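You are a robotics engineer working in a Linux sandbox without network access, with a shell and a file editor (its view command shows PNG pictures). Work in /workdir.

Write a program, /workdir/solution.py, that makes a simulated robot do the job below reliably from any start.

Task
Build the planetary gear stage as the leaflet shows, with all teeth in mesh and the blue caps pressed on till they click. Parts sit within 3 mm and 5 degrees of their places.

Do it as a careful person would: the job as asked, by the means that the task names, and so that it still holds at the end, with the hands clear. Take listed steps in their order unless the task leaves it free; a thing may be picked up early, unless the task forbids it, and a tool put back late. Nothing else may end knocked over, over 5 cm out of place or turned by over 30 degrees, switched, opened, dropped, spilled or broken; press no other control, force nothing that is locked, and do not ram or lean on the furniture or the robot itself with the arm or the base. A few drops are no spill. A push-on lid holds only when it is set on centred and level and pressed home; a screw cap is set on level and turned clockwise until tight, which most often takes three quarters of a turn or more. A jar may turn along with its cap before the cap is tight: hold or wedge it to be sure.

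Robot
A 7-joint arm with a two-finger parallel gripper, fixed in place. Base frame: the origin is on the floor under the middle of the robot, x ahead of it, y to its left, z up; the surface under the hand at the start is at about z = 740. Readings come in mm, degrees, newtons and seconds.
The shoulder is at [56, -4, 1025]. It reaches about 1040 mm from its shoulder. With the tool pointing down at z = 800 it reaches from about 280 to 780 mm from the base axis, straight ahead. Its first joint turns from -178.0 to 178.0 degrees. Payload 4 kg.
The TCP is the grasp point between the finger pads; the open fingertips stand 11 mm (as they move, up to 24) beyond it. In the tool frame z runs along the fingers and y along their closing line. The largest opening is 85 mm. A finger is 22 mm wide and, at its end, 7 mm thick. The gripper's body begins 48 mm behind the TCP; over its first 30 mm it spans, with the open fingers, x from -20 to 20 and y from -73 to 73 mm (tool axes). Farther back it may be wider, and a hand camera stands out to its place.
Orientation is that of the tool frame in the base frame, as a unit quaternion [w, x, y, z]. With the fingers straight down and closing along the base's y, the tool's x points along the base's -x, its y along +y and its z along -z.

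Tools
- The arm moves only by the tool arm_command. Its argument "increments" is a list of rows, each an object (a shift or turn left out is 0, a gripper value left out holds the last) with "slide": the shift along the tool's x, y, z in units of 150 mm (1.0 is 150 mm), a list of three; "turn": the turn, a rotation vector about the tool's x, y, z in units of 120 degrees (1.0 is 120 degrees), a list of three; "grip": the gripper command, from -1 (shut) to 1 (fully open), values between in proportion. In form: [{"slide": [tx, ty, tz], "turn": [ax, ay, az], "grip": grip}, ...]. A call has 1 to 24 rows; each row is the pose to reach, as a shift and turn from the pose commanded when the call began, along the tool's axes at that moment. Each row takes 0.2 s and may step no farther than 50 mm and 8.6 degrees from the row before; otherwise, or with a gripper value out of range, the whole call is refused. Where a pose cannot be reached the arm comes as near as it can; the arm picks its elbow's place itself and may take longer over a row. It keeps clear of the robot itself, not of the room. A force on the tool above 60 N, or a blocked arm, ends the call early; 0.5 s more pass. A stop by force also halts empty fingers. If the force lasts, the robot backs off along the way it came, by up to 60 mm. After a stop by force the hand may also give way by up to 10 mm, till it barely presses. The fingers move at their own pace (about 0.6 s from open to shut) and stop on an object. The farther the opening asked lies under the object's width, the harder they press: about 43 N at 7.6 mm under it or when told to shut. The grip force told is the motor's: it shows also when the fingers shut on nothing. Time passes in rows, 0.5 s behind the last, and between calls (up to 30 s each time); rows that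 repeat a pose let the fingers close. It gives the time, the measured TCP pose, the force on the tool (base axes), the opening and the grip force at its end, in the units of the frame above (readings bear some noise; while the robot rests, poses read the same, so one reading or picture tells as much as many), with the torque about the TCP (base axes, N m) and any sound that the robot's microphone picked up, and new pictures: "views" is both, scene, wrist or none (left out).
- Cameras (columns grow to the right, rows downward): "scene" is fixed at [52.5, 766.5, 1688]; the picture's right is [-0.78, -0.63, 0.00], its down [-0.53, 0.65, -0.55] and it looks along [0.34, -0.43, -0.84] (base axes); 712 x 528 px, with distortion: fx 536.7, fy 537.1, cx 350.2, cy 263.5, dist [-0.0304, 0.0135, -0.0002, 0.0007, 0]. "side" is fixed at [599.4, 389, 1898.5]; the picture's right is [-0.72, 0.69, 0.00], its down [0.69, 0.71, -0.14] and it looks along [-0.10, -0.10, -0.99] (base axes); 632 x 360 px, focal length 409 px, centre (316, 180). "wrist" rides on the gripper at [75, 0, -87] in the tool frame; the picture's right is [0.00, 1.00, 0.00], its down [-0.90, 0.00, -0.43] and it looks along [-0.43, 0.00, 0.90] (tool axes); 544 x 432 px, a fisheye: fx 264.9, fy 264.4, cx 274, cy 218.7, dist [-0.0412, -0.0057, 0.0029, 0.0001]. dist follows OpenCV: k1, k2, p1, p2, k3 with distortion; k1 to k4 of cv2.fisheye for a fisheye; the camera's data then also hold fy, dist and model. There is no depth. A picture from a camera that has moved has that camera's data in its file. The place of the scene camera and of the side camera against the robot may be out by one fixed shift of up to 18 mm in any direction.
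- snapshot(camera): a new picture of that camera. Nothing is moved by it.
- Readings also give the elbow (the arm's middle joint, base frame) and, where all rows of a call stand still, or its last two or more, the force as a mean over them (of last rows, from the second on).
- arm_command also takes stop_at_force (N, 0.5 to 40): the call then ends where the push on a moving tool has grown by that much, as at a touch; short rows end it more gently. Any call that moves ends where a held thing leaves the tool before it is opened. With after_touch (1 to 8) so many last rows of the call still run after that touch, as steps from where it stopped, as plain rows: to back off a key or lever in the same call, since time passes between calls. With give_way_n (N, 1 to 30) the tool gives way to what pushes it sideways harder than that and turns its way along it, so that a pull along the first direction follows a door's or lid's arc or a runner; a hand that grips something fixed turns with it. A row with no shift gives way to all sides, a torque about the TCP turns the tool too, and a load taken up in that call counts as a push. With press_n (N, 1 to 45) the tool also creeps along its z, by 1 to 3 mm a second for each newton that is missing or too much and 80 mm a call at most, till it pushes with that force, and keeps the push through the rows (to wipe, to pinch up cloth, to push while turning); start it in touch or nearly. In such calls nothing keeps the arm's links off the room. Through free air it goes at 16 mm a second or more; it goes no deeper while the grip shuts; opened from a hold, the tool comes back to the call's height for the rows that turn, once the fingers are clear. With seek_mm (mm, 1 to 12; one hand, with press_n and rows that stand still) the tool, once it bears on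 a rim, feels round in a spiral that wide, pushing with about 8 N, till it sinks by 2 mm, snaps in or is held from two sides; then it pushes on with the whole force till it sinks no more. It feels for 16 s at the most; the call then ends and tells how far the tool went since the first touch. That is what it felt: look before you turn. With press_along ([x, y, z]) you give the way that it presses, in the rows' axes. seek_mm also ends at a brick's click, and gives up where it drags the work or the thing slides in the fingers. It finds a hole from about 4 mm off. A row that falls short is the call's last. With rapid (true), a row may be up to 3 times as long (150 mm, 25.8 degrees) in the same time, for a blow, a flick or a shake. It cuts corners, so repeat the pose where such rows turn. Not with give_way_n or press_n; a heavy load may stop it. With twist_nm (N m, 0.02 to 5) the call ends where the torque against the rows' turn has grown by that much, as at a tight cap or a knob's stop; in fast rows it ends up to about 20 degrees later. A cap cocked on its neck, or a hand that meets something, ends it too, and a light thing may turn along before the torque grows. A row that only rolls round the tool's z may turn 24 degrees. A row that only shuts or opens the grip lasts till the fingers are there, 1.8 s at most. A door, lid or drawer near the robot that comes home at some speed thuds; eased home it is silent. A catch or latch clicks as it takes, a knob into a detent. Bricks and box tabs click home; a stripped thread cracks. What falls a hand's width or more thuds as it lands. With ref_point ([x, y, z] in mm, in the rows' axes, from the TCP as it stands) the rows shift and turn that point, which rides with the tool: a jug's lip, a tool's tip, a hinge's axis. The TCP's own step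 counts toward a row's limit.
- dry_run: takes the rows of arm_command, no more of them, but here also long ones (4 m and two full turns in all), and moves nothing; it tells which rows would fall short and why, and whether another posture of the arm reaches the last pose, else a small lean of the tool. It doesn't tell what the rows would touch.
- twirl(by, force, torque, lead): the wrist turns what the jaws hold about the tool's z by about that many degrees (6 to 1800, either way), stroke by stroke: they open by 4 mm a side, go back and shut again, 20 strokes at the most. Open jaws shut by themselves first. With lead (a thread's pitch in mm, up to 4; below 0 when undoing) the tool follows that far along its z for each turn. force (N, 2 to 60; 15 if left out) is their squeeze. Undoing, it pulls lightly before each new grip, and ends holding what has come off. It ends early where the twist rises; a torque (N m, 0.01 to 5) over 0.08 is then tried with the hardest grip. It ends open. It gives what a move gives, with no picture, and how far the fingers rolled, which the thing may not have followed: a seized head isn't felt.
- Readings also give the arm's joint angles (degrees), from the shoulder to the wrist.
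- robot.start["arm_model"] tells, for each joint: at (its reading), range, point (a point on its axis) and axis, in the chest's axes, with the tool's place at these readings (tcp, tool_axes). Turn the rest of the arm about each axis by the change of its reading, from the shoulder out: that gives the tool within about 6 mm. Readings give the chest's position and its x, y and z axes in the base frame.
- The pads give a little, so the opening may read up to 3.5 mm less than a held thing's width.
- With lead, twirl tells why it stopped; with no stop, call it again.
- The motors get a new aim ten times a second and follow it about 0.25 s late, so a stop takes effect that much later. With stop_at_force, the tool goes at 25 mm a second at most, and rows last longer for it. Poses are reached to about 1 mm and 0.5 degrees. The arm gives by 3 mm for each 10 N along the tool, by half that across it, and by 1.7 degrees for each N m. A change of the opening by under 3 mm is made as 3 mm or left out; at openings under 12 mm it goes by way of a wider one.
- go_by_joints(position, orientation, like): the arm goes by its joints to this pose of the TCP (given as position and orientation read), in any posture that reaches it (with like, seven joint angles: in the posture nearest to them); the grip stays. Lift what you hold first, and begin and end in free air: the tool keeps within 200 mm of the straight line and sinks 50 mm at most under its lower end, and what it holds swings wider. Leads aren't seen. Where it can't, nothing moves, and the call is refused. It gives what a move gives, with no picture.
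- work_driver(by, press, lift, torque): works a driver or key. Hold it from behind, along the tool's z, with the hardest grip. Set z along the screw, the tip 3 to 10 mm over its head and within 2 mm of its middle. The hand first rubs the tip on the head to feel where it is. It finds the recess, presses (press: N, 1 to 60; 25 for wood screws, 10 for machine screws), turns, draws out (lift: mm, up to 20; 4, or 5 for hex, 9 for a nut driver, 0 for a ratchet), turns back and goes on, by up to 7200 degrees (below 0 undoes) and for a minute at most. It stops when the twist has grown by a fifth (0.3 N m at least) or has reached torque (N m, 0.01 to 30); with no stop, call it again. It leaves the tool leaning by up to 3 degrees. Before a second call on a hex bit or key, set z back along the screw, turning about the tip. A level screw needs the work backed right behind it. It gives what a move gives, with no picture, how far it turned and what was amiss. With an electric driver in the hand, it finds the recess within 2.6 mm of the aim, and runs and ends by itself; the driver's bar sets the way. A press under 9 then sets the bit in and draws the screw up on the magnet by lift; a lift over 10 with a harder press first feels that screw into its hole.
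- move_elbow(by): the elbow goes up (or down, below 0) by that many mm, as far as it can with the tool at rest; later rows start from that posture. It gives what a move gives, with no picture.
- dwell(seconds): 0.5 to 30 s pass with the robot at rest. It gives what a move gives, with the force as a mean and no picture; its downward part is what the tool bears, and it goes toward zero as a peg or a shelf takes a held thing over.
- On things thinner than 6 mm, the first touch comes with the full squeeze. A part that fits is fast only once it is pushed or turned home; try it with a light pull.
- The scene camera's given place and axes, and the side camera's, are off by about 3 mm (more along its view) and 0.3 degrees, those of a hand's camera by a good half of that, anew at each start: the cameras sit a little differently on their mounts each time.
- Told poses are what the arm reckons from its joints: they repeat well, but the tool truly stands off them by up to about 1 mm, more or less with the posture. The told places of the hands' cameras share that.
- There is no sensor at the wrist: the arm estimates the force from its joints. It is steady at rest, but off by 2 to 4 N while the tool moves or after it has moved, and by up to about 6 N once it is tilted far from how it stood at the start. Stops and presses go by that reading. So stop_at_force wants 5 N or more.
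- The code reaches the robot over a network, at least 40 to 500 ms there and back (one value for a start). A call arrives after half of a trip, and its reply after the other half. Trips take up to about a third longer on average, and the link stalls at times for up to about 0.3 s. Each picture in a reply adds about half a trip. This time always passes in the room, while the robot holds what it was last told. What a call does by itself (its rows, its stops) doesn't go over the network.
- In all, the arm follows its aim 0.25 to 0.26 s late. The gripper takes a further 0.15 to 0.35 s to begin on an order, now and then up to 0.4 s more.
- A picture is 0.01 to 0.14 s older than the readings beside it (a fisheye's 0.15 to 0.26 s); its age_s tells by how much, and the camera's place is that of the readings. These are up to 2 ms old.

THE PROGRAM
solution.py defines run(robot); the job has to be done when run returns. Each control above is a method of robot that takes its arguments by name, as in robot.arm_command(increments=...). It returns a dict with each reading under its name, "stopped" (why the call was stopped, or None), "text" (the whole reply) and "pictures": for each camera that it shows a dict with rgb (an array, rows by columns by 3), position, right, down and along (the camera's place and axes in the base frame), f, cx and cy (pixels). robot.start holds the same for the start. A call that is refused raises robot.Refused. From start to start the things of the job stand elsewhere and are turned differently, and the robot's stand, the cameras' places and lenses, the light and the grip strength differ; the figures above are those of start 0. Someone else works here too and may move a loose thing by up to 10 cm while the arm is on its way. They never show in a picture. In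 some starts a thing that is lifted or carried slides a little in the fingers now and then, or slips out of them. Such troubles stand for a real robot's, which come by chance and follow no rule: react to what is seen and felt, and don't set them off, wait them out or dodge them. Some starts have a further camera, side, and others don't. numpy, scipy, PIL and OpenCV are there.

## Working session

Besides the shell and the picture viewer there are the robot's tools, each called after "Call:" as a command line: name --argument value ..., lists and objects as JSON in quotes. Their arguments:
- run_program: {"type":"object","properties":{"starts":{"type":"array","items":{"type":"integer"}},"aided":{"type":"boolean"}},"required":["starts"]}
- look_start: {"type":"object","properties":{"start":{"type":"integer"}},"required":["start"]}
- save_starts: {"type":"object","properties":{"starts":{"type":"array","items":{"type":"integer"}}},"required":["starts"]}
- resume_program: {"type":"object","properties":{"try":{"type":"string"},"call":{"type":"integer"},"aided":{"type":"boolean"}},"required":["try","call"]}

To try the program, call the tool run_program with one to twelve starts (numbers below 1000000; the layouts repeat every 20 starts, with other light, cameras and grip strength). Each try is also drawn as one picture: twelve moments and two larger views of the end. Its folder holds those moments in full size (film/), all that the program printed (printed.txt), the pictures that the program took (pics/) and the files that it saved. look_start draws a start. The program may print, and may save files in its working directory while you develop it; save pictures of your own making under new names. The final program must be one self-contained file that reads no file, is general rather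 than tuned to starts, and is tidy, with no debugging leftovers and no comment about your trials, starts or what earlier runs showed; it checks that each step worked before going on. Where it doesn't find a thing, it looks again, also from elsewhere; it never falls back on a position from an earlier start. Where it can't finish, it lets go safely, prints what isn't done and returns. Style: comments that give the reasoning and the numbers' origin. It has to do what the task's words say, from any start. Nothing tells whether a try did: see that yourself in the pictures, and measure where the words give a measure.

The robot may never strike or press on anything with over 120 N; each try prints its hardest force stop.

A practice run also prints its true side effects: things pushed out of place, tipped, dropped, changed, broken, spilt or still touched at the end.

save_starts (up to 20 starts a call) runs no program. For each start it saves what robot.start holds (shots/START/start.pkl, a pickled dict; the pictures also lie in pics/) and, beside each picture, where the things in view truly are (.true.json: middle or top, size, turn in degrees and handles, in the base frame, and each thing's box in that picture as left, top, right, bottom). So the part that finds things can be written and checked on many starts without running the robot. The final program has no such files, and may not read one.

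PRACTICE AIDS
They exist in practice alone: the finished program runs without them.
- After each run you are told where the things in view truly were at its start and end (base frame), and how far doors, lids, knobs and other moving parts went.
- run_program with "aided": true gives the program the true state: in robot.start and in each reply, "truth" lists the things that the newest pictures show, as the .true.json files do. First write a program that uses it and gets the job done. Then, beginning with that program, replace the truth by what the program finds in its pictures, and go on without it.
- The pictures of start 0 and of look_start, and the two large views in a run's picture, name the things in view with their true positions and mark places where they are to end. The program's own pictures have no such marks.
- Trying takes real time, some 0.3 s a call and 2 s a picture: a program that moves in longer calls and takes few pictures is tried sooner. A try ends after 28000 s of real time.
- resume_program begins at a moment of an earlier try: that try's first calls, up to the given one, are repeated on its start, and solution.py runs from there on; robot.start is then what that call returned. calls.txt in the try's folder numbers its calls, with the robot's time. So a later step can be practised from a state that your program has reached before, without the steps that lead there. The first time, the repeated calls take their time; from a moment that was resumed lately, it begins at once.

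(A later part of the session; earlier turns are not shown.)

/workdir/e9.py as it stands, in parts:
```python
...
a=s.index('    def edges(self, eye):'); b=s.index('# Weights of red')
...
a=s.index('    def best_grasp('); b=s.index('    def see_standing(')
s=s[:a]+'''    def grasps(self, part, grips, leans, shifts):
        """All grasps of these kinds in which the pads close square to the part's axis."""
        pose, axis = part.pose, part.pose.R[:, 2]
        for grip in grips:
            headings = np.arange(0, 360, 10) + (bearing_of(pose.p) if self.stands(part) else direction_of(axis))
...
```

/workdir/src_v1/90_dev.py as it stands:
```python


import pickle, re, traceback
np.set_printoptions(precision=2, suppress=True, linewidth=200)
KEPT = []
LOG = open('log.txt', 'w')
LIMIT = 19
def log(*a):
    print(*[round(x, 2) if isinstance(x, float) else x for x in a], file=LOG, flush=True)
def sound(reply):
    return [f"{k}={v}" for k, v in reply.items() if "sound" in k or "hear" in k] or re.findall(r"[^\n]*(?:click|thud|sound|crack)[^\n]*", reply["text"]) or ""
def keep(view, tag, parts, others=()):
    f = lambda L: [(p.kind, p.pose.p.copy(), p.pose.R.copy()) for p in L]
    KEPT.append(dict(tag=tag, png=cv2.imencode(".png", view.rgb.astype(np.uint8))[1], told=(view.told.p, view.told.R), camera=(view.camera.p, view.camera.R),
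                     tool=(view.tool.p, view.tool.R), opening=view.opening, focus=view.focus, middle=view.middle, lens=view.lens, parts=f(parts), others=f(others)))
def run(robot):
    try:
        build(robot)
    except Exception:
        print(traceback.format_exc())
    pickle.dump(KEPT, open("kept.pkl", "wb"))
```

```bash
cd /workdir && cat src/70_job.py src/90_dev.py; cat summ.sh; ls runs/034_start46 runs/034_start106
```

```text
# ------------------------------------------------------------------------------------------ the job

# The leaflet's steps.  pin: which of the carrier's four, or None for its middle.  seat: the height of
# the part's foot above the bench when it is home.  entry: the height at which it first meets the stack.
Step = collections.namedtuple("Step", "kind pin seat entry")
STEPS = [Step("bearing", None, 14, 20), Step("sun", None, 14, 25),
         *[Step("bush", pin, 20, 66) for pin in range(4)], *[Step("planet", pin, 26, 66) for pin in range(4)],
         Step("ring", None, 26, 66), Step("plate", None, 51, 89), *[Step("cap", pin, 57, 66) for pin in range(4)],
         Step("bearing", None, 62, 89), Step("hub", None, 73, 89), Step("star", None, 90, 102)]
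KEYED = ("planet", "ring", "plate", "star")     # these go home only at the right turn
HOME = 3.5          # a part that catches stops at least 6 mm above its seat; one that is home, within 2 mm
ATTEMPTS = 14       # for each step; standing a fallen part up takes up to three of them


class Builder(Handler):
    """Fits the parts."""

    def fitted(self, kind):
        return [part for part in self.stack if part.kind == kind]

    def pin_angle(self, pin):
        return self.carrier.pose.yaw + 90 * pin

    def seat(self, step):
        """The pose in which the part of this step sits, with its teeth in the gaps of those already there."""
        p = self.carrier.pose.place(UP * step.seat + (0 if step.pin is None else PINS[step.pin]))
        yaw = self.carrier.pose.yaw
        if step.kind == "planet":
            # With a sun tooth pointing at the pin, a planet's gap points back; from there they roll as 12 to 16.
            angle = self.pin_angle(step.pin)
            yaw = angle + 180 + 180 / 16 - wrap(self.fitted("sun")[0].pose.yaw - angle, 30) * 12 / 16
        elif step.kind == "ring":
            # Each planet's outer tooth asks for a gap of the ring; they roll as 16 to 44.
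            gaps = np.array([self.pin_angle(pin) + wrap(planet.pose.yaw - self.pin_angle(pin), 22.5) * 16 / 44
                             for pin, planet in enumerate(self.fitted("planet"))])
            yaw = gaps[0] + np.mean(wrap(gaps - gaps[0], 360 / 44))
        elif step.kind == "star":
            yaw = self.fitted("hub")[0].pose.yaw + 30       # a jaw stands between two arms
        return upright(p, yaw)

    def approaches(self, part, step, sides=(1, -1), leans=(0, 2, 4, 6, 8)):
        """The grasps in which the hand can bring the part to its seat, the best first."""
        seat, grip = self.seat(step), FIT_GRIPS[step.kind]
        if step.pin is not None:        # the camera outside, where the sun's shaft hides nothing
            headings = self.pin_angle(step.pin) + np.array([0, 10, -10, 20, -20, 35, -35, 180])
        elif step.kind == "star":
            headings = seat.yaw + grip.phase + np.arange(0, 360, 60)
        else:                           # the fingers between the pins
            headings = self.carrier.pose.yaw + 45 + np.arange(0, 360, 90)
        options = []
        for (rank, heading), lean, side in itertools.product(enumerate(headings), leans, sides):
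            grasp = Grasp(grip, heading, lean, side)
            p = grasp_point(part, seat, grasp)
            slack = part.shape.period / 2 if step.kind in ("planet", "ring") else 0     # for turning into mesh
            if all(reachable(p + UP * up, heading + turn, lean) for up in (0, 115 - step.seat) for turn in (-slack, slack)):
                turn = heading_at(p, heading) - bearing_of(p)
                options.append((lean + (abs(turn) / 90 if step.pin is None else rank / 2),
                                grasp._replace(heading=heading_at(p, heading))))
        return [grasp for _, grasp in sorted(options, key=lambda option: option[0])]

    def see_held(self, view):
        """Measures the part in the fingers.  One that has slid or sagged is set down, to be taken anew."""
        part, tool = self.held, view.tool
        # Only the ring, held at one side, sags: by 1.5 degrees when all is well.
        sags = np.sign(self.in_hand.p[1]) * np.array([1.5, 5, 9]) if part.kind == "ring" else [0]
        pads, tried = UP * 16, []
        for slide, sag in itertools.product(range(0, 15, 2), sags):
            guess = Part(part.kind, tool @ Pose(UP * slide) @ turning(pads, [sag, 0, 0]) @ self.in_hand)
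            tried.append((search(view, [guess], 0.8, 4) - 0.01 * slide, slide, abs(sag), guess))
        support, slide, sag, seen = max(tried, key=lambda entry: entry[0])
        give = 1.5 * bool(sag)
        share = refine([view], [seen], (1, 1, 1, give, give, 3))
        measured = tool.inverse() @ seen.pose
        log("  held", measured.p - self.in_hand.p, spin_of(measured.R @ self.in_hand.R.T), slide, sag, support, share, np.array([t[0] for t in tried[:8]]), nearest_truth(self.arm, seen))  # DEV
        keep(view, "held", [seen], self.stack, extra=dict(in_hand=(self.in_hand.p.copy(), self.in_hand.R)))  # DEV
        # The ring levels itself as it lands, and is safer in its seat than carried off in a poor hold.
        if slide > (10 if sag else 2) or sag > 5:
            self.in_hand = measured
            raise Mishap(f"the {part.kind} has slid in the fingers")
        part.pose = tool @ self.in_hand
        if support > 0.25:      # unless it has slid, its height is known better from how it was taken
            sunk = (measured @ self.in_hand.inverse()).place(pads)[2] - pads[2] if slide + sag > 2 else 0
            part.pose = upright(raised(seen.pose.p, part.pose.p[2] - sunk), seen.pose.yaw)
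            self.in_hand = tool.inverse() @ part.pose
            log("  sunk", sunk)  # DEV

    def insert(self, step):
        """Brings the held part to its seat, presses it home and lets go."""
        arm, part = self.arm, self.held
        grasps = self.approaches(part, step, [-1 if self.in_hand.p[1] > 20 else 1], [round(arm.lean / 2) * 2])
        if not grasps:
            raise Mishap("the seat is out of reach in this grasp")
        heading, lean = grasps[0].heading, grasps[0].lean

        def over_seat(up, turn=0.0):
            seat = self.seat(step)
            if step.kind in KEYED:
                turn += wrap(seat.yaw - (Pose(seat.p, hand_axes(heading, lean)) @ self.in_hand).yaw, part.shape.period)
            return self.carry_point(seat.p + UP * up, heading + turn, lean), heading + turn, lean

        def height():
            return arm.tool.p[2] - over_seat(0)[0][2]

        entry = step.entry - step.seat
        self.travel(*over_seat(entry + 9))
        if arm.feel(over_seat(entry + 9), 12, look=True) and height() > entry + 12:
            raise Mishap(f"the {part.kind} touched something on its way")
        # One picture shows both part and stack, so the arm's own error drops out.
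        view = self.view()
        self.see_held(view)
        if not self.see_stack(view, [part]):
            self.find_carrier()
            raise Mishap("the carrier was not where it had been")
        arm.feel(over_seat(entry + 4), 10)
        for _ in range(3):
            arm.feel(over_seat(-3), 10)
            if height() > HOME and step.kind in KEYED and height() < entry - 4:
                # It is on its pin and rests tooth on tooth: turned to and fro by half a tooth, it drops in.
                sway = part.shape.period / 4 if step.kind != "plate" else 6
                arm.press([over_seat(height(), sway * math.sin(k * math.pi / 8)) for k in range(1, 17)], 8)
            if height() > HOME:
                arm.press([arm.here()] * 6, 25 if step.kind == "cap" else 14, seek_mm=3)
            if height() <= HOME:
                break
        if height() <= HOME:
            arm.press([arm.here()] * 5, 32 if step.kind == "cap" else 20)
        log("  pressed", arm.tool.p - over_seat(0)[0], arm.sounds.split())  # DEV
        if height() > HOME:
            raise Mishap(f"the {part.kind} stopped {height():.0f} mm above its seat")
        self.let_go(2 if step.kind == "ring" else 3)

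    def press_cap(self, step):
        """With the shut fingertips, harder than a cap's sides can be held; push fits take 30 N at the most."""
        arm, seat = self.arm, self.seat(step)
        _, heading, lean, *_ = self.approaches(Part("cap", seat), step)[0]
        p = seat.p + UP * SHAPES["cap"].height - tip_length(0) * hand_axes(heading, lean)[:, 2]
        self.travel(p, heading, lean, opening=0)
        arm.feel((p - UP * 3, heading, lean), 10)
        arm.press([arm.here()] * 8, 38)
        log("  PRESS CAP", arm.tool.p - p, arm.sounds.split())  # DEV
        home = "snap" in arm.sounds or abs(arm.tool.p[2] - p[2]) < 1.5
        arm.back_off()
        return home

    def sits(self, part, step, rise=HOME):
        seat = self.seat(step)
        return (not part.lost and apart(part.pose.p, seat.p) < 2.5 and -HOME < part.pose.p[2] - seat.p[2] < rise
                and part.pose.tilt < 200 / part.shape.radius)       # 3.5 mm at its rim

    def see_seated(self, part, step):
        """Measures the height of the part just released: one that caught may have slid in the fingers instead."""
        self.arm.stay(look=True)
        view = self.view()          # from 25 degrees off the vertical, so that heights show
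        self.see_stack(view, [part])
        guesses = [Part(part.kind, upright(self.seat(step).p + UP * rise, part.pose.yaw)) for rise in range(0, 17, 2)]
        play = 0.3 + part.shape.radius / 100
        supports = [search(view, [guess], play, 180, self.stack) - 0.02 * k for k, guess in enumerate(guesses)]
        part.pose, part.lost = guesses[np.argmax(supports)].pose, max(supports) < 0.3
        log("  seated", np.array(supports), wrap(part.pose.yaw - self.seat(step).yaw, part.shape.period or 1e-6), nearest_truth(self.arm, part))  # DEV
        keep(view, "seated", [part], self.stack)  # DEV

    def inspect(self):
        """An overhead look at the stack as it should be, for later comparison and for the turn of its gears."""
        view = self.overlook()
        for gear in self.fitted("hub") if self.fitted("plate") else self.fitted("sun") + self.fitted("planet"):
            p = gear.pose.p
            search(view, [gear], 0.1, 180, self.stack)
            refine([view], [gear], (1, 1, 0, 0, 0, 4), self.stack)
            gear.pose = upright(p, gear.pose.yaw)
        keep(view, "inspect", self.stack)  # DEV
        self.last_sight = view, self.carrier.pose

    def next_part(self, kind):
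        """A part that has fallen comes first, as it may lie in the way; else the one nearest to the carrier."""
        loose = [part for part in self.bench.parts if part.kind == kind and part not in self.stack]
        if not loose:
            loose = [Part(kind, upright(polar(450, bearing_of(self.carrier.pose.p), BENCH_Z)), lost=True)]
            self.bench.parts += loose
        return min(loose, key=lambda part: (self.stands(part) and not part.lost, apart(part.pose.p, self.carrier.pose.p)))

    def accept(self, part, step):
        """Adds a part that is seen in its seat to the stack; a cap must have clicked as well."""
        if step.kind == "cap" and "snap" not in self.arm.sounds and not self.press_cap(step):
            part.lost = True
            raise Mishap("the cap did not click")
        part.pose = upright(self.seat(step).p, part.pose.yaw)
        self.stack.append(part)
        return True

    def advance(self, step):
        """Does what the step needs next; tells whether it is done."""
        part = self.next_part(step.kind)
        most_rise = 10 if step.kind == "cap" else HOME      # a cap that rests on its pin can still be pressed on
        if part.lost:
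            self.find(part, self.seat(step).p + np.outer(np.arange(0, step.entry - step.seat + 4, 2), UP))
            if self.sits(part, step, most_rise):
                return self.accept(part, step)
            if apart(part.pose.p, self.carrier.pose.p) < 130:
                return self.fetch(part)
        self.inspect()
        grasps = self.approaches(part, step)
        if not grasps:
            raise GiveUp("the carrier is out of reach")
        if not (self.stands(part) and self.take(part, [grasps[0].grip], [grasps[0].lean], [0], 20)):
            return self.fetch(part)
        self.insert(step)
        self.see_seated(part, step)
        if not self.sits(part, step, most_rise):
            part.lost = True
            raise Mishap(f"the {part.kind} is not seen in its seat")
        return self.accept(part, step)

    def prepare(self):
        if not self.stack:
            self.survey()
        self.calibrate()
        self.inspect()
        return True

    def persist(self, action):
        """Repeats an action through mishaps till it reports that it is done."""
        for _ in range(ATTEMPTS):
            try:
                self.recover()
                log("  joints", self.arm.reply["joint angles"])  # DEV
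                if action():
                    return
            except (Mishap, self.arm.robot.Refused) as mishap:
                print(f"  {mishap}")
                log("  MISHAP", mishap, self.arm.reply["stopped"], self.arm.reply["clock"])  # DEV
        raise GiveUp("too many attempts")

    def withdraw(self):
        """Leaves nothing in the fingers and the hand well above the bench."""
        bearing = bearing_of(self.arm.tool.p)
        self.travel(parking_place(bearing), bearing, 0)
        return True


def run(robot):
    builder, left = Builder(robot), list(STEPS)
    left = left[:LIMIT]  # DEV
    try:
        builder.persist(builder.prepare)
        while left:
            log("==", left[0].kind, left[0].pin, builder.arm.reply["clock"])  # DEV
            builder.persist(lambda: builder.advance(left[0]))
            left.pop(0)
        print("The gear stage is built.")
    except GiveUp as reason:
        print(f"Stopped because {reason}. Not fitted: {', '.join(step.kind for step in left)}.")
    try:
        builder.persist(builder.withdraw)
    except GiveUp as reason:
        print(f"The hand could not be brought clear: {reason}.")


import pickle, re, traceback, time, random
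np.set_printoptions(precision=2, suppress=True, linewidth=200)
KEPT = []
LOG = open('log.txt', 'w')
LIMIT = 19
DROPS = dict()
NAMES={'planet carrier':'carrier','sealed bearing':'bearing','sun gear':'sun','bronze planet bush':'bush','planet gear':'planet','ring gear':'ring','carrier plate':'plate','coupling hub':'hub','red coupling star':'star','blue pin cap':'cap'}
def log(*a):
    print(*[round(float(x), 2) if isinstance(x, (float, np.floating)) else x for x in a], file=LOG, flush=True)
def truth(arm):
    t = arm.reply.get("truth") or []
    t = t["things"] if isinstance(t, dict) else t
    return [(NAMES[u["name"]], np.array(u["centre"]), u["tilt"], u["yaw"]) for u in t if u["name"] in NAMES]
def nearest_truth(arm, part):
    t = min((u for u in truth(arm) if u[0] == part.kind), key=lambda u: np.linalg.norm(u[1] - part.middle), default=None)
    return f"TRUE off {part.middle - t[1]} tilt {t[2]}" if t else ""
def trace(arm, p, options):
    if "press_n" in options or arm.reply["stopped"] or np.linalg.norm(arm.tool.p - p) > 5 or arm.reply.get("heard"):
        log("    call", ",".join(k[:4] + str(v) for k, v in options.items()), arm.tool.p - p, np.array(arm.reply["force"]), (arm.reply["stopped"] or "")[11:48], arm.reply.get("heard") or "")
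def keep(view, tag, parts, others=(), extra=None):
    f = lambda L: [(p.kind, p.pose.p.copy(), p.pose.R.copy()) for p in L]
    KEPT.append(dict(tag=tag, png=cv2.imencode(".png", view.rgb.astype(np.uint8))[1], camera=(view.camera.p, view.camera.R), extra=extra,
                     tool=(view.tool.p, view.tool.R), opening=view.opening, focus=view.focus, middle=view.middle, lens=view.lens, parts=f(parts), others=f(others)))
PLAN = dict(kind=None, count={})
real_take, real_send, real_insert = Handler.take, Arm.send, Builder.see_held
def take(self, part, *a):
    got = real_take(self, part, *a)
    PLAN["kind"] = None
    if got and PLAN["count"].get(id(part), 0) < 1:
        u = random.random()
        for kind, chance in DROPS.items():
            if 0 <= u < chance:
                PLAN.update(kind=kind, part=part, builder=self, seen=False, rows=random.randint(0, 1) if kind == "lift" else random.randint(2, 12))
            u -= chance
    return got
def see_held(self, view):
    PLAN["seen"] = True
    return real_insert(self, view)
def send(self, stops, opening=None, look=False, **options):
    kind = PLAN["kind"]
    if kind and self.held_width:
        at = None
        if kind in ("lift", "carry") and not options:
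            at = PLAN["rows"] if PLAN["rows"] < len(stops) else None
            PLAN["rows"] -= len(stops)
        elif kind == "tip" and not options:
            PLAN["rows"] -= len(stops)
            if PLAN["rows"] < 0:
                PLAN["kind"] = None
                self.go(*stops[:max(1, PLAN["rows"] + len(stops))])
                p = raised(self.aim.p, self.aim.p[2] + 25)
                h = bearing_of(p) + random.choice((-90, 90)) + random.uniform(-20, 20)
                self.go((p, self.heading, self.lean))
                stops = self.rows_to([(p, h, 0), (p, h, 55)], 40)
                self.go(*stops)
                stops, at = [self.here()] * 3, 0
        elif kind == "stack" and "stop_at_force" in options and apart(stops[-1][0], PLAN["builder"].carrier.pose.p) < 100:
            at = random.randrange(len(stops)) if random.random() < (0.5 if not PLAN["seen"] else 1) else None
            at = min(at, 2) if at and PLAN["seen"] else at
        if at is not None:
            PLAN["kind"] = None
            PLAN["count"][id(PLAN["part"])] = 1
            stops = stops[:at + 4] if kind != "stack" else stops[:at + 1] + stops[at:at + 1] * 3
            rows = [{"slide": (self.aim.local(p) / 150).tolist(), "turn": (spin_of(self.aim.R.T @ hand_axes(h, l)) / 120).tolist(),
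                     **({"grip": grip_value(self.held_width + 7)} if k >= at else {})} for k, (p, h, l) in enumerate(stops)]
            self.read(self.robot.arm_command(increments=rows))
            self.aim_at_reading()
            log("  FORCED DROP", kind, PLAN["part"].kind, self.tool.p - PLAN["builder"].carrier.pose.p, self.reply.get("heard"))
            raise Mishap(f"forced drop {kind}")
    return real_send(self, stops, opening, look, **options)
Handler.take, Arm.send, Builder.see_held = take, send, see_held
real_run = run
def run(robot):
    t0 = time.process_time()
    random.seed(int(np.asarray(robot.start["pictures"]["wrist"]["rgb"]).sum()) if "wrist" in robot.start["pictures"] else 1)
    try:
        real_run(robot)
    except Exception:
        print(traceback.format_exc())
    log("cpu", time.process_time() - t0)
    pickle.dump(KEPT, open("kept.pkl", "wb"))
date; for d in runs/$1_*; do echo $d grip $(grep -m1 "in hand" $d/log.txt | awk '{print $NF}') caps-snapped $(grep -c "pressed.*snap" $d/log.txt) $(grep -m1 detect $d/log.txt | tr ' ' '\n' | tail -2 | tr '\n' ' '); grep -E "FORCED|FIND|MISHAP [^f]|SET DOWN.*False|PRESS CAP|sunk [^0]|tilt [1-9]+[0-9]* room" $d/log.txt | cut -c1-150; done
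runs/034_start106:
calls.txt
film
film.png
kept.pkl
log.txt
pics
printed.txt
solution.py

runs/034_start46:
calls.txt
film
film.png
kept.pkl
log.txt
pics
printed.txt
solution.py
```

```bash
cd /workdir && bash summ.sh 034; cat runs/034_start46/printed.txt; cat runs/034_start106/printed.txt; diff runs/034_start46/solution.py solution.py | head -80; ls -la runs/034_start46 start0/pics; cat runs/034_start46/calls.txt | head
```

```text
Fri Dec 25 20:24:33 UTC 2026
runs/034_start106 grip caps-snapped 0
runs/034_start46 grip caps-snapped 0
turn every row is in reach
down every row is in reach
both every row is in reach
both every row is in reach
97.23739759644155 it found no way there; nothing moved
ok 90 [89.1, 17.7, -0.7, 93.9, 0.1, 68.4, 0.3]
sweep 430 955 every row is in reach
sweep 620 955 every row is in reach
sweep 430 880 every row is in reach
sweep 700 800 every row is in reach
turn every row is in reach
down every row is in reach
both every row is in reach
both every row is in reach
ok 96.27323007533549 [95.1, 17.8, -1.4, 93.9, 0.5, 68.4, -0.2]
sweep 430 955 every row is in reach
sweep 620 955 every row is in reach
sweep 430 880 every row is in reach
sweep 700 800 every row is in reach
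10a11
> import contextlib
120a122,126
> def parking_place(bearing):
>     """High above the parts and well before the leaflet."""
>     return polar(420, bearing, BENCH_Z + 260)
> 
> 
199,204c205,212
<     def raise_elbow(self, p):
<         """Into the posture with the elbow on top, which keeps the arm high above the bench."""
<         x, y, z, w = Rotation.from_matrix(hand_axes(bearing_of(p))).as_quat()
<         self.read(self.robot.go_by_joints(position=p.tolist(), orientation=[w, x, y, z],
<                                           like=[bearing_of(p), 20, 0, 90, 0, 70, 0]))
<         self.aim_at_reading()
---
>     def raise_elbow(self):
>         """Into the posture with the elbow on top, at the nearest parking place to which the joints have a way."""
>         for bearing in bearing_of(self.tool.p) + np.array([0, -8, 8, -20, 20]):
>             x, y, z, w = Rotation.from_matrix(hand_axes(bearing)).as_quat()
>             with contextlib.suppress(self.robot.Refused):
>                 self.read(self.robot.go_by_joints(position=parking_place(bearing).tolist(), orientation=[w, x, y, z],
>                                                   like=[bearing, 20, 0, 90, 0, 70, 0]))
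>                 return self.aim_at_reading()
709c717,718
< SEEN = 0.55         # edge support from which a part counts as seen; true ones have 0.7 and more
---
> # Edge support from which a part counts as there.  True ones have 0.6 or more from afar, 0.7 or more from close by.
> GLIMPSED, SEEN = 0.45, 0.55
759c768
<         if (support[part] > SEEN and not any(overlap(part, other) for other in parts)
---
>         if (support[part] > GLIMPSED and not any(overlap(part, other) for other in parts)
1037c1046
<         """Back to the posture for which `reachable` holds; the joints swing well before the leaflet and above the parts."""
---
>         """Back to the posture for which `reachable` holds."""
1041,1047c1050,1053
<             station = polar(420, bearing_of(arm.tool.p), 1000)
<             try:
<                 self.travel(station, arm.heading, 0)
<             except Mishap:
<                 if arm.tool.p[2] < BENCH_Z + 190:       # the swing may sink by 50 mm
<                     raise
<             arm.raise_elbow(station)
---
>             with contextlib.suppress(Mishap):
>                 self.travel(parking_place(bearing_of(arm.tool.p)), arm.heading, 0)
>             if arm.tool.p[2] > BENCH_Z + 190:       # a move by joints may sink by 50 mm
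>                 arm.raise_elbow()
1071c1077
<         arm.raise_elbow(polar(420, bearing_of(arm.tool.p), 1000))
---
>         arm.raise_elbow()
1671c1677,1679
<         self.persist(lambda: self.travel(polar(450, bearing_of(self.arm.tool.p), 960), bearing_of(self.arm.tool.p), 0) or True)
---
>         bearing = bearing_of(self.arm.tool.p)
>         self.travel(parking_place(bearing), bearing, 0)
>         return True
1687c1695
<         builder.withdraw()
---
>         builder.persist(builder.withdraw)
1773,1790d1780
< 
< def real_run(robot):
<     b = Builder(robot); arm = b.arm
<     def dry(tag, stops):
<         rows = [{"slide": (arm.aim.local(p) / 150).tolist(), "turn": (spin_of(arm.aim.R.T @ hand_axes(h, l)) / 120).tolist()} for p, h, l in stops]
<         print(tag, robot.dry_run(increments=rows)["text"][:330].replace("\n", " | "))
<     b0 = bearing_of(arm.tool.p)
<     dry("turn", [(arm.aim.p, b0, 0)])
<     dry("down", [(polar(420, b0, 1000), arm.heading, 0)])
<     dry("both", [(polar(420, b0, 1000), b0, 0)])
<     dry("both", [(polar(420, b0 - 30, 1000), b0 - 30, 0)])
<     for bearing in (b0, 90, 80, 70, 45):
<         try:
<             arm.raise_elbow(polar(420, bearing, 1000)); print("ok", bearing, arm.reply["joint angles"]); break
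<         except robot.Refused as e:
runs/034_start46:
total 1060
drwxr-xr-x  4 agent agent   4096 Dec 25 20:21 .
drwxr-xr-x 86 agent agent   4096 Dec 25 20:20 ..
-rw-r--r--  1 agent agent    149 Jan  1  1970 calls.txt
drwxr-xr-x  2 agent agent   4096 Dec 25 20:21 film
-rw-r--r--  1 agent agent 949440 Jan  1  1970 film.png
-rw-r--r--  1 agent agent      5 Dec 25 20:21 kept.pkl
-rw-r--r--  1 agent agent      9 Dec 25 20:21 log.txt
drwxr-xr-x  2 agent agent   4096 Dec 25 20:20 pics
-rw-r--r--  1 agent agent    354 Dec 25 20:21 printed.txt
-rw-r--r--  1 agent agent  99547 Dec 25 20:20 solution.py

start0/pics:
total 1316
drwxr-xr-x 2 agent agent   4096 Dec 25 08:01 .
drwxr-xr-x 3 agent agent   4096 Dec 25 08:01 ..
-rw-r--r-- 1 agent agent    274 Jan  1  1970 000_scene.json
-rw-r--r-- 1 agent agent 580908 Jan  1  1970 000_scene.png
-rw-r--r-- 1 agent agent    196 Jan  1  1970 000_side.json
-rw-r--r-- 1 agent agent 398664 Jan  1  1970 000_side.png
-rw-r--r-- 1 agent agent    268 Jan  1  1970 000_wrist.json
-rw-r--r-- 1 agent agent 342386 Jan  1  1970 000_wrist.png
1 0.1 s dry_run
2 0.2 s dry_run
3 0.3 s dry_run
4 0.3 s dry_run
5 5.5 s go_by_joints
6 5.6 s dry_run
7 5.6 s dry_run
8 5.7 s dry_run
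9 5.8 s dry_run
```

View /workdir/start0/pics/000_scene.png

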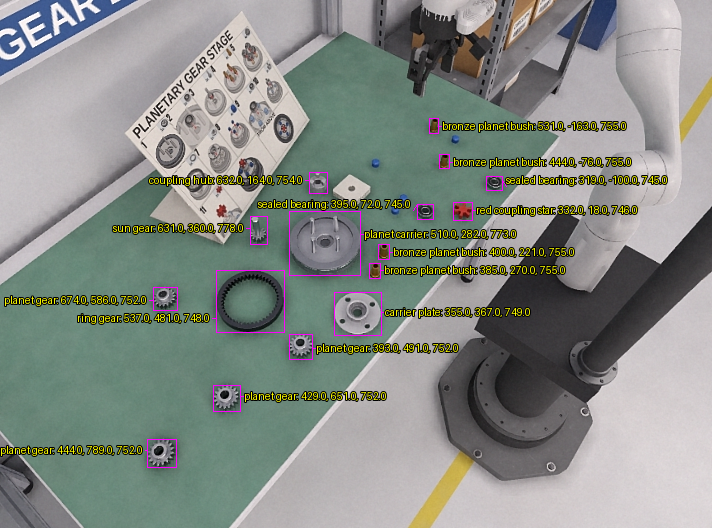

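```bash
cd /workdir && ls; ls -t *.png | head -40; ls runs | head -30
```

```text
G.pkl
__pycache__
arm0.py
close.pkl
data
dev.py
e1.py
e10.py
e11.py
e12.py
e13.py
e14.py
e2.py
e3.py
e4.py
e5.py
e6.py
e7.py
e8.py
e9.py
ev.py
finds.py
geo.py
lg.py
meas.py
mkresume.py
n1.py
n2.py
n3.py
n4.py
n5.py
n6.py
n7.py
n8.py
n9.py
o1.py
o2.py
o3.py
p.py
pics
pr
probes
q1.py
q2.py
r1.py
r2.py
r3.py
r4.py
r5.py
r6.py
runs
sheet.py
shots
solution.py
src
src_v1
start0
stats.py
sub.py
summ.sh
t1.py
v
002_start0
003_start0
004_start0
005_start7
006_start0
007_start0
007_start1
007_start13
007_start15
007_start2
007_start5
007_start6
007_start7
008_start14
008_start4
008_start8
009_start10
009_start11
009_start15
009_start17
009_start18
009_start2
010_start11
010_start14
010_start16
010_start17
010_start4
010_start8
011_start0
011_start1ls: cannot access '*.png': No such file or directory
```

```bash
cd /workdir && ls -tr v | head -40; ls runs/002_start0/pics runs/003_start0/pics | head -60
```

```text
sc0.png
sc4.png
sc8.png
sc12.png
sc16.png
d.png
c.png
b.png
insp.png
a.png
runs/002_start0/pics:
000_scene.json
000_scene.png
000_side.json
000_side.png
000_wrist.json
000_wrist.png
001_scene.json
001_scene.png
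001_wrist.json
001_wrist.png
002_wrist.json
002_wrist.png
003_wrist.json
003_wrist.png
004_wrist.json
004_wrist.png
006_wrist.json
006_wrist.png
007_wrist.json
007_wrist.png
008_wrist.json
008_wrist.png
010_wrist.json
010_wrist.png
011_wrist.json
011_wrist.png
012_wrist.json
012_wrist.png
014_wrist.json
014_wrist.png
015_wrist.json
015_wrist.png
016_wrist.json
016_wrist.png
018_wrist.json
018_wrist.png
019_wrist.json
019_wrist.png
020_wrist.json
020_wrist.png

runs/003_start0/pics:
000_scene.json
000_scene.png
000_side.json
000_side.png
000_wrist.json
000_wrist.png
003_wrist.json
003_wrist.png
005_wrist.json
005_wrist.png
008_wrist.json
008_wrist.png
012_wrist.json
012_wrist.png
013_wrist.json
013_wrist.png
017_wrist.json
```

```bash
cd /workdir && python - <<'E'
from PIL import Image
import glob
fs=sorted(glob.glob('runs/002_start0/pics/*wrist.png'))
W=Image.new('RGB',(272*5,216*((len(fs)+4)//5)))
for i,f in enumerate(fs):
    W.paste(Image.open(f).resize((272,216)),(272*(i%5),216*(i//5)))
W.save('v/a.png'); print(fs)
E
```

```text
['runs/002_start0/pics/000_wrist.png', 'runs/002_start0/pics/001_wrist.png', 'runs/002_start0/pics/002_wrist.png', 'runs/002_start0/pics/003_wrist.png', 'runs/002_start0/pics/004_wrist.png', 'runs/002_start0/pics/006_wrist.png', 'runs/002_start0/pics/007_wrist.png', 'runs/002_start0/pics/008_wrist.png', 'runs/002_start0/pics/010_wrist.png', 'runs/002_start0/pics/011_wrist.png', 'runs/002_start0/pics/012_wrist.png', 'runs/002_start0/pics/014_wrist.png', 'runs/002_start0/pics/015_wrist.png', 'runs/002_start0/pics/016_wrist.png', 'runs/002_start0/pics/018_wrist.png', 'runs/002_start0/pics/019_wrist.png', 'runs/002_start0/pics/020_wrist.png']
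```

View /workdir/v/a.png

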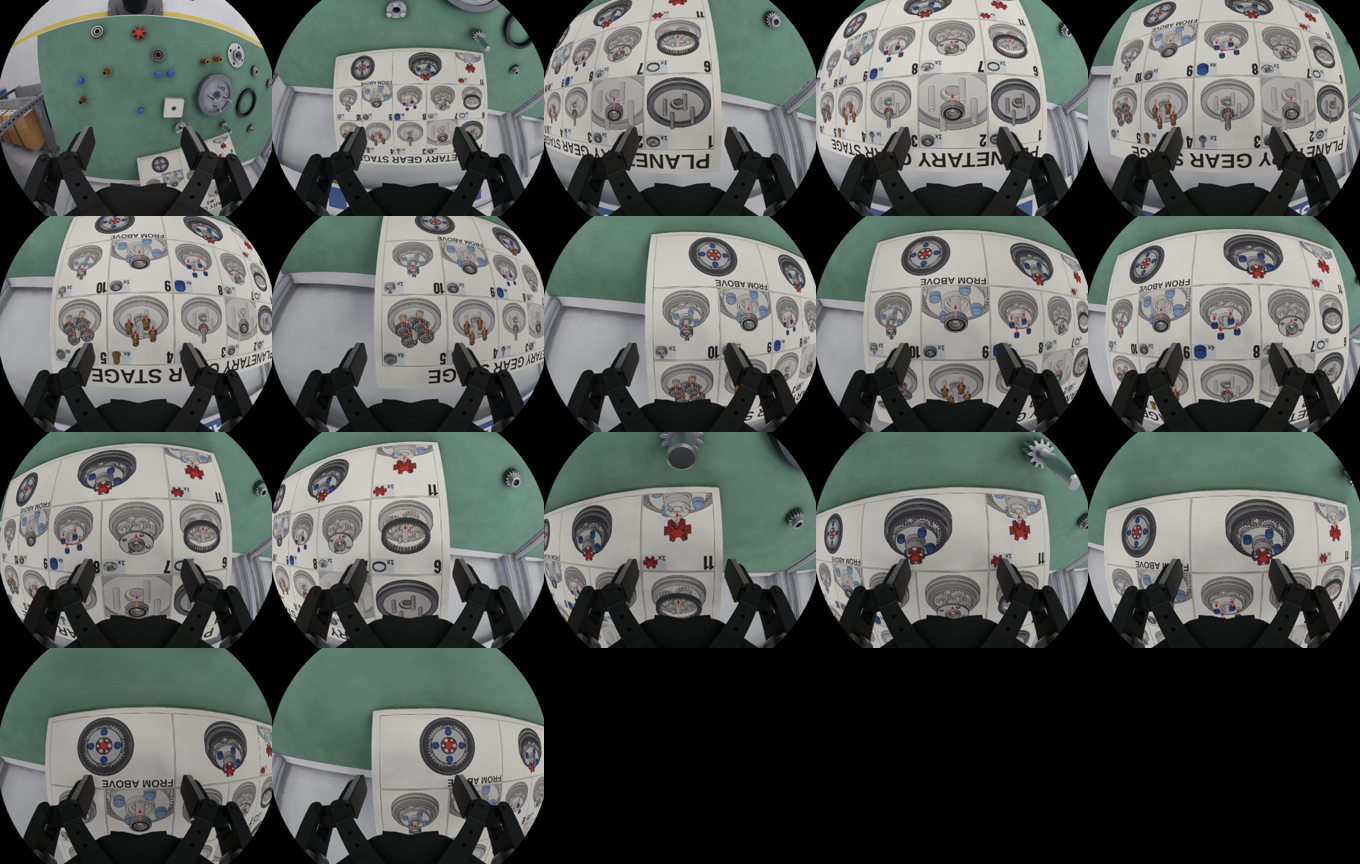

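```bash
cd /workdir && grep -H "not where it was" runs/0[1-3]*/printed.txt | cut -c1-120 | head -40; cat src/*.py | diff - solution.py && echo same
```

```text
runs/019_start2/printed.txt:  the ring is not where it was
runs/019_start4/printed.txt:  the bush is not where it was
runs/019_start7/printed.txt:  the bush is not where it was
runs/021_start16/printed.txt:  the bush is not where it was
runs/021_start17/printed.txt:  the bearing is not where it was
runs/022_start0/printed.txt:  the bush is not where it was
runs/023_start13/printed.txt:  the hub is not where it was
runs/031_start19/printed.txt:  the bush is not where it was
runs/031_start9/printed.txt:  the planet is not where it was
runs/032_start58/printed.txt:  the bush is not where it was
runs/032_start59/printed.txt:  the bush is not where it was
same
```

Call:
run_program --starts '[46,21,38,39,20,22]'

```text
start 46: the program ran to its end; ended at 973 s after 369 calls; force stops 0; side effects: none; picture: runs/035_start46/film.png
truly, at the start (base frame, mm): planet carrier middle [350.0, 504.0, 773.0], turned 49.0 degrees; sealed bearing middle [544.0, 186.0, 745.0], turned -90.0 degrees; sealed bearing middle [441.0, 597.0, 745.0], turned 8.0 degrees; sun gear middle [614.0, 436.0, 778.0], turned 136.0 degrees; bronze planet bush middle [409.0, 204.0, 755.0], turned 105.0 degrees; planet gear middle [197.0, 418.0, 752.0], turned 82.0 degrees; bronze planet bush middle [327.0, 372.0, 755.0], turned 132.0 degrees; planet gear middle [69.0, 778.0, 752.0], turned -51.0 degrees; bronze planet bush middle [714.0, 427.0, 755.0], turned 108.0 degrees; planet gear middle [-102.0, 757.0, 752.0], turned 25.0 degrees; bronze planet bush middle [251.0, 353.0, 755.0], turned -111.0 degrees; planet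 gear middle [35.0, 697.0, 752.0], turned -107.0 degrees; ring gear middle [227.0, 711.0, 748.0], turned -22.0 degrees; carrier plate middle [114.0, 591.0, 749.0], turned 61.0 degrees; coupling hub middle [317.0, 294.0, 754.0], turned -42.0 degrees; red coupling star middle [452.0, 314.0, 746.0], turned -53.0 degrees
truly, at the end (base frame, mm): planet carrier middle [350.0, 505.0, 773.0], turned 49.0 degrees; sealed bearing middle [350.0, 505.0, 807.0], turned -18.0 degrees; sealed bearing middle [350.0, 504.0, 759.0], turned 44.0 degrees; sun gear middle [350.0, 504.0, 792.0], turned 179.0 degrees; bronze planet bush middle [324.0, 528.0, 775.0], turned -142.0 degrees; planet gear middle [376.0, 481.0, 778.0], turned -27.0 degrees; bronze planet bush middle [376.0, 481.0, 775.0], turned 36.0 degrees; planet gear middle [325.0, 528.0, 778.0], turned 15.0 degrees; bronze planet bush middle [327.0, 479.0, 775.0], turned -65.0 degrees; planet gear middle [327.0, 479.0, 778.0], turned -140.0 degrees; bronze planet bush middle [374.0, 531.0, 775.0], turned -121.0 degrees; planet gear middle [374.0, 530.0, 778.0], turned -142.0 degrees; ring gear middle [351.0, 504.0, 774.0], turned 12.0 degrees; carrier plate middle [351.0, 505.0, 800.0], turned 49.0 degrees; coupling hub middle [350.0, 504.0, 827.0], turned 3.0 degrees; red coupling star middle [350.0, 505.0, 837.0], turned -58.0 degrees
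  the planet has slid in the fingers
The gear stage is built.

start 21: the program ran to its end; ended at 1380 s after 464 calls; force stops 0; side effects: none; picture: runs/035_start21/film.png
truly, at the start (base frame, mm): planet carrier middle [510.0, 369.0, 773.0], turned -45.0 degrees; sealed bearing middle [526.0, 94.0, 745.0], turned 92.0 degrees; sealed bearing middle [668.0, 382.0, 745.0], turned -143.0 degrees; sun gear middle [428.0, 185.0, 778.0], turned -23.0 degrees; bronze planet bush middle [640.0, 343.0, 755.0], turned -36.0 degrees; planet gear middle [216.0, 503.0, 752.0], turned 95.0 degrees; bronze planet bush middle [640.0, -1.0, 755.0], turned 35.0 degrees; planet gear middle [289.0, 690.0, 752.0], turned 155.0 degrees; bronze planet bush middle [606.0, 231.0, 755.0], turned 99.0 degrees; planet gear middle [141.0, 543.0, 752.0], turned -113.0 degrees; bronze planet bush middle [507.0, 200.0, 755.0], turned -179.0 degrees; planet gear middle [257.0, 345.0, 752.0], turned -170.0 degrees; ring gear middle [377.0, 547.0, 748.0], turned 14.0 degrees; carrier plate middle [364.0, 286.0, 749.0], turned 132.0 degrees; coupling hub middle [859.0, -4.0, 754.0], turned 158.0 degrees; red coupling star middle [855.0, 150.0, 746.0], turned -70.0 degrees
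truly, at the end (base frame, mm): planet carrier middle [511.0, 369.0, 773.0], turned -45.0 degrees; sealed bearing middle [511.0, 370.0, 807.0], turned 79.0 degrees; sealed bearing middle [511.0, 370.0, 759.0], turned -166.0 degrees; sun gear middle [511.0, 370.0, 792.0], turned -50.0 degrees; bronze planet bush middle [535.0, 345.0, 775.0], turned -174.0 degrees; planet gear middle [536.0, 394.0, 778.0], turned 71.0 degrees; bronze planet bush middle [486.0, 345.0, 775.0], turned -110.0 degrees; planet gear middle [486.0, 395.0, 778.0], turned -155.0 degrees; bronze planet bush middle [536.0, 394.0, 775.0], turned 121.0 degrees; planet gear middle [486.0, 345.0, 778.0], turned 71.0 degrees; bronze planet bush middle [486.0, 394.0, 775.0], turned -67.0 degrees; planet gear middle [536.0, 345.0, 778.0], turned 94.0 degrees; ring gear middle [511.0, 370.0, 774.0], turned -60.0 degrees; carrier plate middle [511.0, 370.0, 800.0], turned 45.0 degrees; coupling hub middle [511.0, 370.0, 827.0], turned 159.0 degrees; red coupling star middle [512.0, 370.0, 837.0], turned -21.0 degrees
  the part slipped
  the part slipped
  the part slipped
  the part slipped
  the part slipped
  the part slipped
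The gear stage is built.

start 38: the program ran to its end; ended at 957 s after 353 calls; force stops 0; side effects: none; picture: runs/035_start38/film.png
truly, at the start (base frame, mm): planet carrier middle [610.0, 115.0, 773.0], turned -92.0 degrees; sealed bearing middle [531.0, -11.0, 745.0], turned -85.0 degrees; sealed bearing middle [452.0, 39.0, 745.0], turned 120.0 degrees; sun gear middle [750.0, -146.0, 778.0], turned -96.0 degrees; bronze planet bush middle [505.0, -63.0, 755.0], turned -71.0 degrees; planet gear middle [495.0, 579.0, 752.0], turned -72.0 degrees; bronze planet bush middle [605.0, -236.0, 755.0], turned -133.0 degrees; planet gear middle [456.0, 275.0, 752.0], turned 29.0 degrees; bronze planet bush middle [432.0, 139.0, 755.0], turned -59.0 degrees; planet gear middle [492.0, 147.0, 752.0], turned 94.0 degrees; bronze planet bush middle [752.0, -87.0, 755.0], turned -15.0 degrees; planet gear middle [688.0, 480.0, 752.0], turned -109.0 degrees; ring gear middle [640.0, 303.0, 748.0], turned 128.0 degrees; carrier plate middle [453.0, 390.0, 749.0], turned 9.0 degrees; coupling hub middle [739.0, 31.0, 754.0], turned 106.0 degrees; red coupling star middle [656.0, -176.0, 746.0], turned 36.0 degrees
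truly, at the end (base frame, mm): planet carrier middle [610.0, 115.0, 773.0], turned -92.0 degrees; sealed bearing middle [610.0, 115.0, 759.0], turned -35.0 degrees; sealed bearing middle [610.0, 115.0, 807.0], turned 157.0 degrees; sun gear middle [610.0, 116.0, 792.0], turned -32.0 degrees; bronze planet bush middle [611.0, 150.0, 775.0], turned 24.0 degrees; planet gear middle [610.0, 80.0, 778.0], turned 135.0 degrees; bronze planet bush middle [609.0, 80.0, 775.0], turned 166.0 degrees; planet gear middle [611.0, 150.0, 778.0], turned 66.0 degrees; bronze planet bush middle [645.0, 114.0, 775.0], turned -83.0 degrees; planet gear middle [645.0, 115.0, 778.0], turned 66.0 degrees; bronze planet bush middle [576.0, 116.0, 775.0], turned -175.0 degrees; planet gear middle [575.0, 116.0, 778.0], turned 0.0 degrees; ring gear middle [611.0, 115.0, 774.0], turned 155.0 degrees; carrier plate middle [610.0, 115.0, 800.0], turned -2.0 degrees; coupling hub middle [610.0, 115.0, 827.0], turned 149.0 degrees; red coupling star middle [611.0, 115.0, 837.0], turned 88.0 degrees
  the planet is not where it was
The gear stage is built.

start 39: the program ran to its end; ended at 989 s after 361 calls; force stops 0; side effects: none; picture: runs/035_start39/film.png
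truly, at the start (base frame, mm): planet carrier middle [506.0, 360.0, 773.0], turned 148.0 degrees; sealed bearing middle [607.0, 6.0, 745.0], turned -131.0 degrees; sealed bearing middle [436.0, 216.0, 745.0], turned -12.0 degrees; sun gear middle [550.0, 164.0, 778.0], turned 139.0 degrees; bronze planet bush middle [509.0, 124.0, 755.0], turned -105.0 degrees; planet gear middle [82.0, 606.0, 752.0], turned 72.0 degrees; bronze planet bush middle [825.0, 3.0, 755.0], turned -50.0 degrees; planet gear middle [197.0, 573.0, 752.0], turned 30.0 degrees; bronze planet bush middle [629.0, 170.0, 755.0], turned -141.0 degrees; planet gear middle [354.0, 400.0, 752.0], turned -60.0 degrees; bronze planet bush middle [766.0, 310.0, 755.0], turned 113.0 degrees; planet gear middle [399.0, 738.0, 752.0], turned 13.0 degrees; ring gear middle [420.0, 552.0, 748.0], turned -41.0 degrees; carrier plate middle [272.0, 343.0, 749.0], turned 149.0 degrees; coupling hub middle [726.0, 58.0, 754.0], turned 170.0 degrees; red coupling star middle [875.0, 47.0, 746.0], turned 102.0 degrees
truly, at the end (base frame, mm): planet carrier middle [507.0, 361.0, 773.0], turned 148.0 degrees; sealed bearing middle [507.0, 361.0, 807.0], turned -118.0 degrees; sealed bearing middle [506.0, 360.0, 759.0], turned -30.0 degrees; sun gear middle [507.0, 360.0, 792.0], turned 134.0 degrees; bronze planet bush middle [525.0, 390.0, 775.0], turned -58.0 degrees; planet gear middle [488.0, 331.0, 778.0], turned -111.0 degrees; bronze planet bush middle [488.0, 331.0, 775.0], turned -160.0 degrees; planet gear middle [525.0, 390.0, 778.0], turned 3.0 degrees; bronze planet bush middle [536.0, 342.0, 775.0], turned 170.0 degrees; planet gear middle [536.0, 342.0, 778.0], turned -155.0 degrees; bronze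 planet bush middle [477.0, 379.0, 775.0], turned -125.0 degrees; planet gear middle [476.0, 379.0, 778.0], turned 115.0 degrees; ring gear middle [506.0, 361.0, 774.0], turned -93.0 degrees; carrier plate middle [507.0, 361.0, 800.0], turned 148.0 degrees; coupling hub middle [507.0, 360.0, 827.0], turned -180.0 degrees; red coupling star middle [508.0, 361.0, 837.0], turned 180.0 degrees
The gear stage is built.

start 20: the program ran to its end; ended at 925 s after 350 calls; force stops 0; side effects: none; picture: runs/035_start20/film.png
truly, at the start (base frame, mm): planet carrier middle [510.0, 282.0, 773.0], turned -91.0 degrees; sealed bearing middle [395.0, 72.0, 745.0], turned -26.0 degrees; sealed bearing middle [319.0, -100.0, 745.0], turned 21.0 degrees; sun gear middle [631.0, 360.0, 778.0], turned -118.0 degrees; bronze planet bush middle [531.0, -163.0, 755.0], turned 169.0 degrees; planet gear middle [429.0, 651.0, 752.0], turned -130.0 degrees; bronze planet bush middle [444.0, -76.0, 755.0], turned 174.0 degrees; planet gear middle [393.0, 491.0, 752.0], turned 35.0 degrees; bronze planet bush middle [400.0, 221.0, 755.0], turned 124.0 degrees; planet gear middle [674.0, 586.0, 752.0], turned 125.0 degrees; bronze planet bush middle [385.0, 270.0, 755.0], turned 151.0 degrees; planet gear middle [444.0, 789.0, 752.0], turned -64.0 degrees; ring gear middle [537.0, 481.0, 748.0], turned -73.0 degrees; carrier plate middle [355.0, 367.0, 749.0], turned -18.0 degrees; coupling hub middle [632.0, 164.0, 754.0], turned -168.0 degrees; red coupling star middle [332.0, 18.0, 746.0], turned -100.0 degrees
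truly, at the end (base frame, mm): planet carrier middle [510.0, 282.0, 773.0], turned -91.0 degrees; sealed bearing middle [510.0, 282.0, 759.0], turned 5.0 degrees; sun gear middle [510.0, 282.0, 792.0], turned -92.0 degrees; bronze planet bush middle [510.0, 247.0, 775.0], turned 106.0 degrees; planet gear middle [475.0, 283.0, 778.0], turned -21.0 degrees; planet gear middle [545.0, 282.0, 778.0], turned -23.0 degrees; bronze planet bush middle [545.0, 282.0, 775.0], turned 87.0 degrees; planet gear middle [511.0, 317.0, 778.0], turned 158.0 degrees; bronze planet bush middle [511.0, 317.0, 775.0], turned -163.0 degrees; planet gear middle [510.0, 248.0, 778.0], turned 134.0 degrees; ring gear middle [510.0, 282.0, 774.0], turned -74.0 degrees; carrier plate middle [510.0, 282.0, 800.0], turned -1.0 degrees; coupling hub middle [511.0, 282.0, 827.0], turned -141.0 degrees; red coupling star middle [511.0, 283.0, 837.0], turned -81.0 degrees; blue pin cap middle [475.0, 283.0, 804.0], turned -165.0 degrees; blue pin cap middle [545.0, 281.0, 804.0], turned 118.0 degrees
  the part slipped
The gear stage is built.

start 22: the program ran to its end; ended at 946 s after 323 calls; force stops 0; side effects: none; picture: runs/035_start22/film.png
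truly, at the start (base frame, mm): planet carrier middle [399.0, 454.0, 773.0], turned -117.0 degrees; sealed bearing middle [560.0, 142.0, 745.0], turned -52.0 degrees; sealed bearing middle [226.0, 345.0, 745.0], turned 5.0 degrees; sun gear middle [293.0, 307.0, 778.0], turned -138.0 degrees; bronze planet bush middle [594.0, 404.0, 755.0], turned -75.0 degrees; planet gear middle [8.0, 527.0, 752.0], turned -178.0 degrees; bronze planet bush middle [393.0, 236.0, 755.0], turned -133.0 degrees; planet gear middle [241.0, 789.0, 752.0], turned -74.0 degrees; bronze planet bush middle [730.0, 80.0, 755.0], turned 171.0 degrees; planet gear middle [133.0, 660.0, 752.0], turned 135.0 degrees; bronze planet bush middle [347.0, 284.0, 755.0], turned 92.0 degrees; planet gear middle [-43.0, 672.0, 752.0], turned 112.0 degrees; ring gear middle [270.0, 633.0, 748.0], turned -42.0 degrees; carrier plate middle [129.0, 455.0, 749.0], turned -56.0 degrees; coupling hub middle [496.0, 182.0, 754.0], turned 119.0 degrees; red coupling star middle [499.0, 64.0, 746.0], turned 23.0 degrees
truly, at the end (base frame, mm): planet carrier middle [399.0, 454.0, 773.0], turned -117.0 degrees; sealed bearing middle [399.0, 454.0, 807.0], turned -51.0 degrees; sealed bearing middle [399.0, 454.0, 759.0], turned -61.0 degrees; sun gear middle [399.0, 454.0, 792.0], turned -171.0 degrees; bronze planet bush middle [415.0, 485.0, 775.0], turned -49.0 degrees; planet gear middle [368.0, 470.0, 778.0], turned -123.0 degrees; bronze planet bush middle [368.0, 470.0, 775.0], turned -4.0 degrees; planet gear middle [415.0, 485.0, 778.0], turned -79.0 degrees; bronze planet bush middle [383.0, 423.0, 775.0], turned 66.0 degrees; planet gear middle [430.0, 438.0, 778.0], turned 12.0 degrees;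 bronze planet bush middle [430.0, 438.0, 775.0], turned 15.0 degrees; planet gear middle [383.0, 423.0, 778.0], turned -54.0 degrees; ring gear middle [399.0, 454.0, 774.0], turned -87.0 degrees; carrier plate middle [399.0, 454.0, 800.0], turned -117.0 degrees; coupling hub middle [398.0, 454.0, 827.0], turned 121.0 degrees; red coupling star middle [398.0, 454.0, 837.0], turned 61.0 degrees
The gear stage is built.
```

```bash
cd /workdir && bash summ.sh 035
```

```text
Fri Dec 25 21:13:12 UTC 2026
runs/035_start20 grip 40.8 caps-snapped 4 cap:0.87 hub:0.86
  MISHAP the part slipped stopped in row 11: the held thing left the tool; the commanded pose is now the measured one 508.5
runs/035_start21 grip 29.4 caps-snapped 4 cap:0.80 ring:0.75
  MISHAP the part slipped stopped in row 9: the held thing left the tool; the commanded pose is now the measured one 323.6
  FIND bush [591.43  87.44 755.25] 16.4 -> [592.5   85.41 755.58] 0 0.95 
  MISHAP the part slipped stopped in row 5: the held thing left the tool; the commanded pose is now the measured one 523.3
  FIND planet [249.3  605.41 752.  ] 22.58 -> [250.48 605.49 752.07] 0 0.93 
  MISHAP the part slipped stopped in row 5: the held thing left the tool; the commanded pose is now the measured one 715.5
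  FIND plate [371.23 290.9  749.  ] 37.2 -> [371.05 290.74 749.07] 0 0.98 
  MISHAP the part slipped stopped in row 9: the held thing left the tool; the commanded pose is now the measured one 824.1
  FIND cap [593.96 218.88 747.  ] 15.83 -> [593.52 218.29 746.98] 180 0.91 
  grasp cap range 576 tilt 180 room 33.7 turn -0 lean 60 shift 0 (18, 1.5)
  SET DOWN cap [589.33 183.48 765.84] turn 88 lean -30 False
  FIND cap [595.25 170.3  747.  ] 15.4 -> [595.89 169.68 749.08] 90 0.78 
  grasp cap range 562 tilt 90 room 22.4 turn 90 lean 60 shift 0 (18, 3.5)
  MISHAP the part slipped stopped in row 8: the held thing left the tool; the commanded pose is now the measured one 1264.6
  FIND star [748.52 126.44 746.25] 20.41 -> [748.8  126.18 746.5 ] 0 0.94 
  MISHAP the part slipped stopped in row 4: the held thing left the tool; the commanded pose is now the measured one 1310.3
  FIND star [749.84 127.29 746.25] 20.21 -> [749.71 126.52 746.36] 0 0.95 
runs/035_start22 grip 23.6 caps-snapped 4 ring:0.82 cap:0.81
runs/035_start38 grip 20.2 caps-snapped 4 planet:0.81 bush:0.79
  MISHAP the planet is not where it was None 341.1
  FIND planet [411.82 185.73 752.  ] 22.47 -> [409.62 185.74 752.07] 0 0.95 
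runs/035_start39 grip 26.4 caps-snapped 4 ring:0.70 planet:0.67
runs/035_start46 grip 31.3 caps-snapped 4 cap:0.84 ring:0.82
  MISHAP the planet has slid in the fingers None 565.6
```

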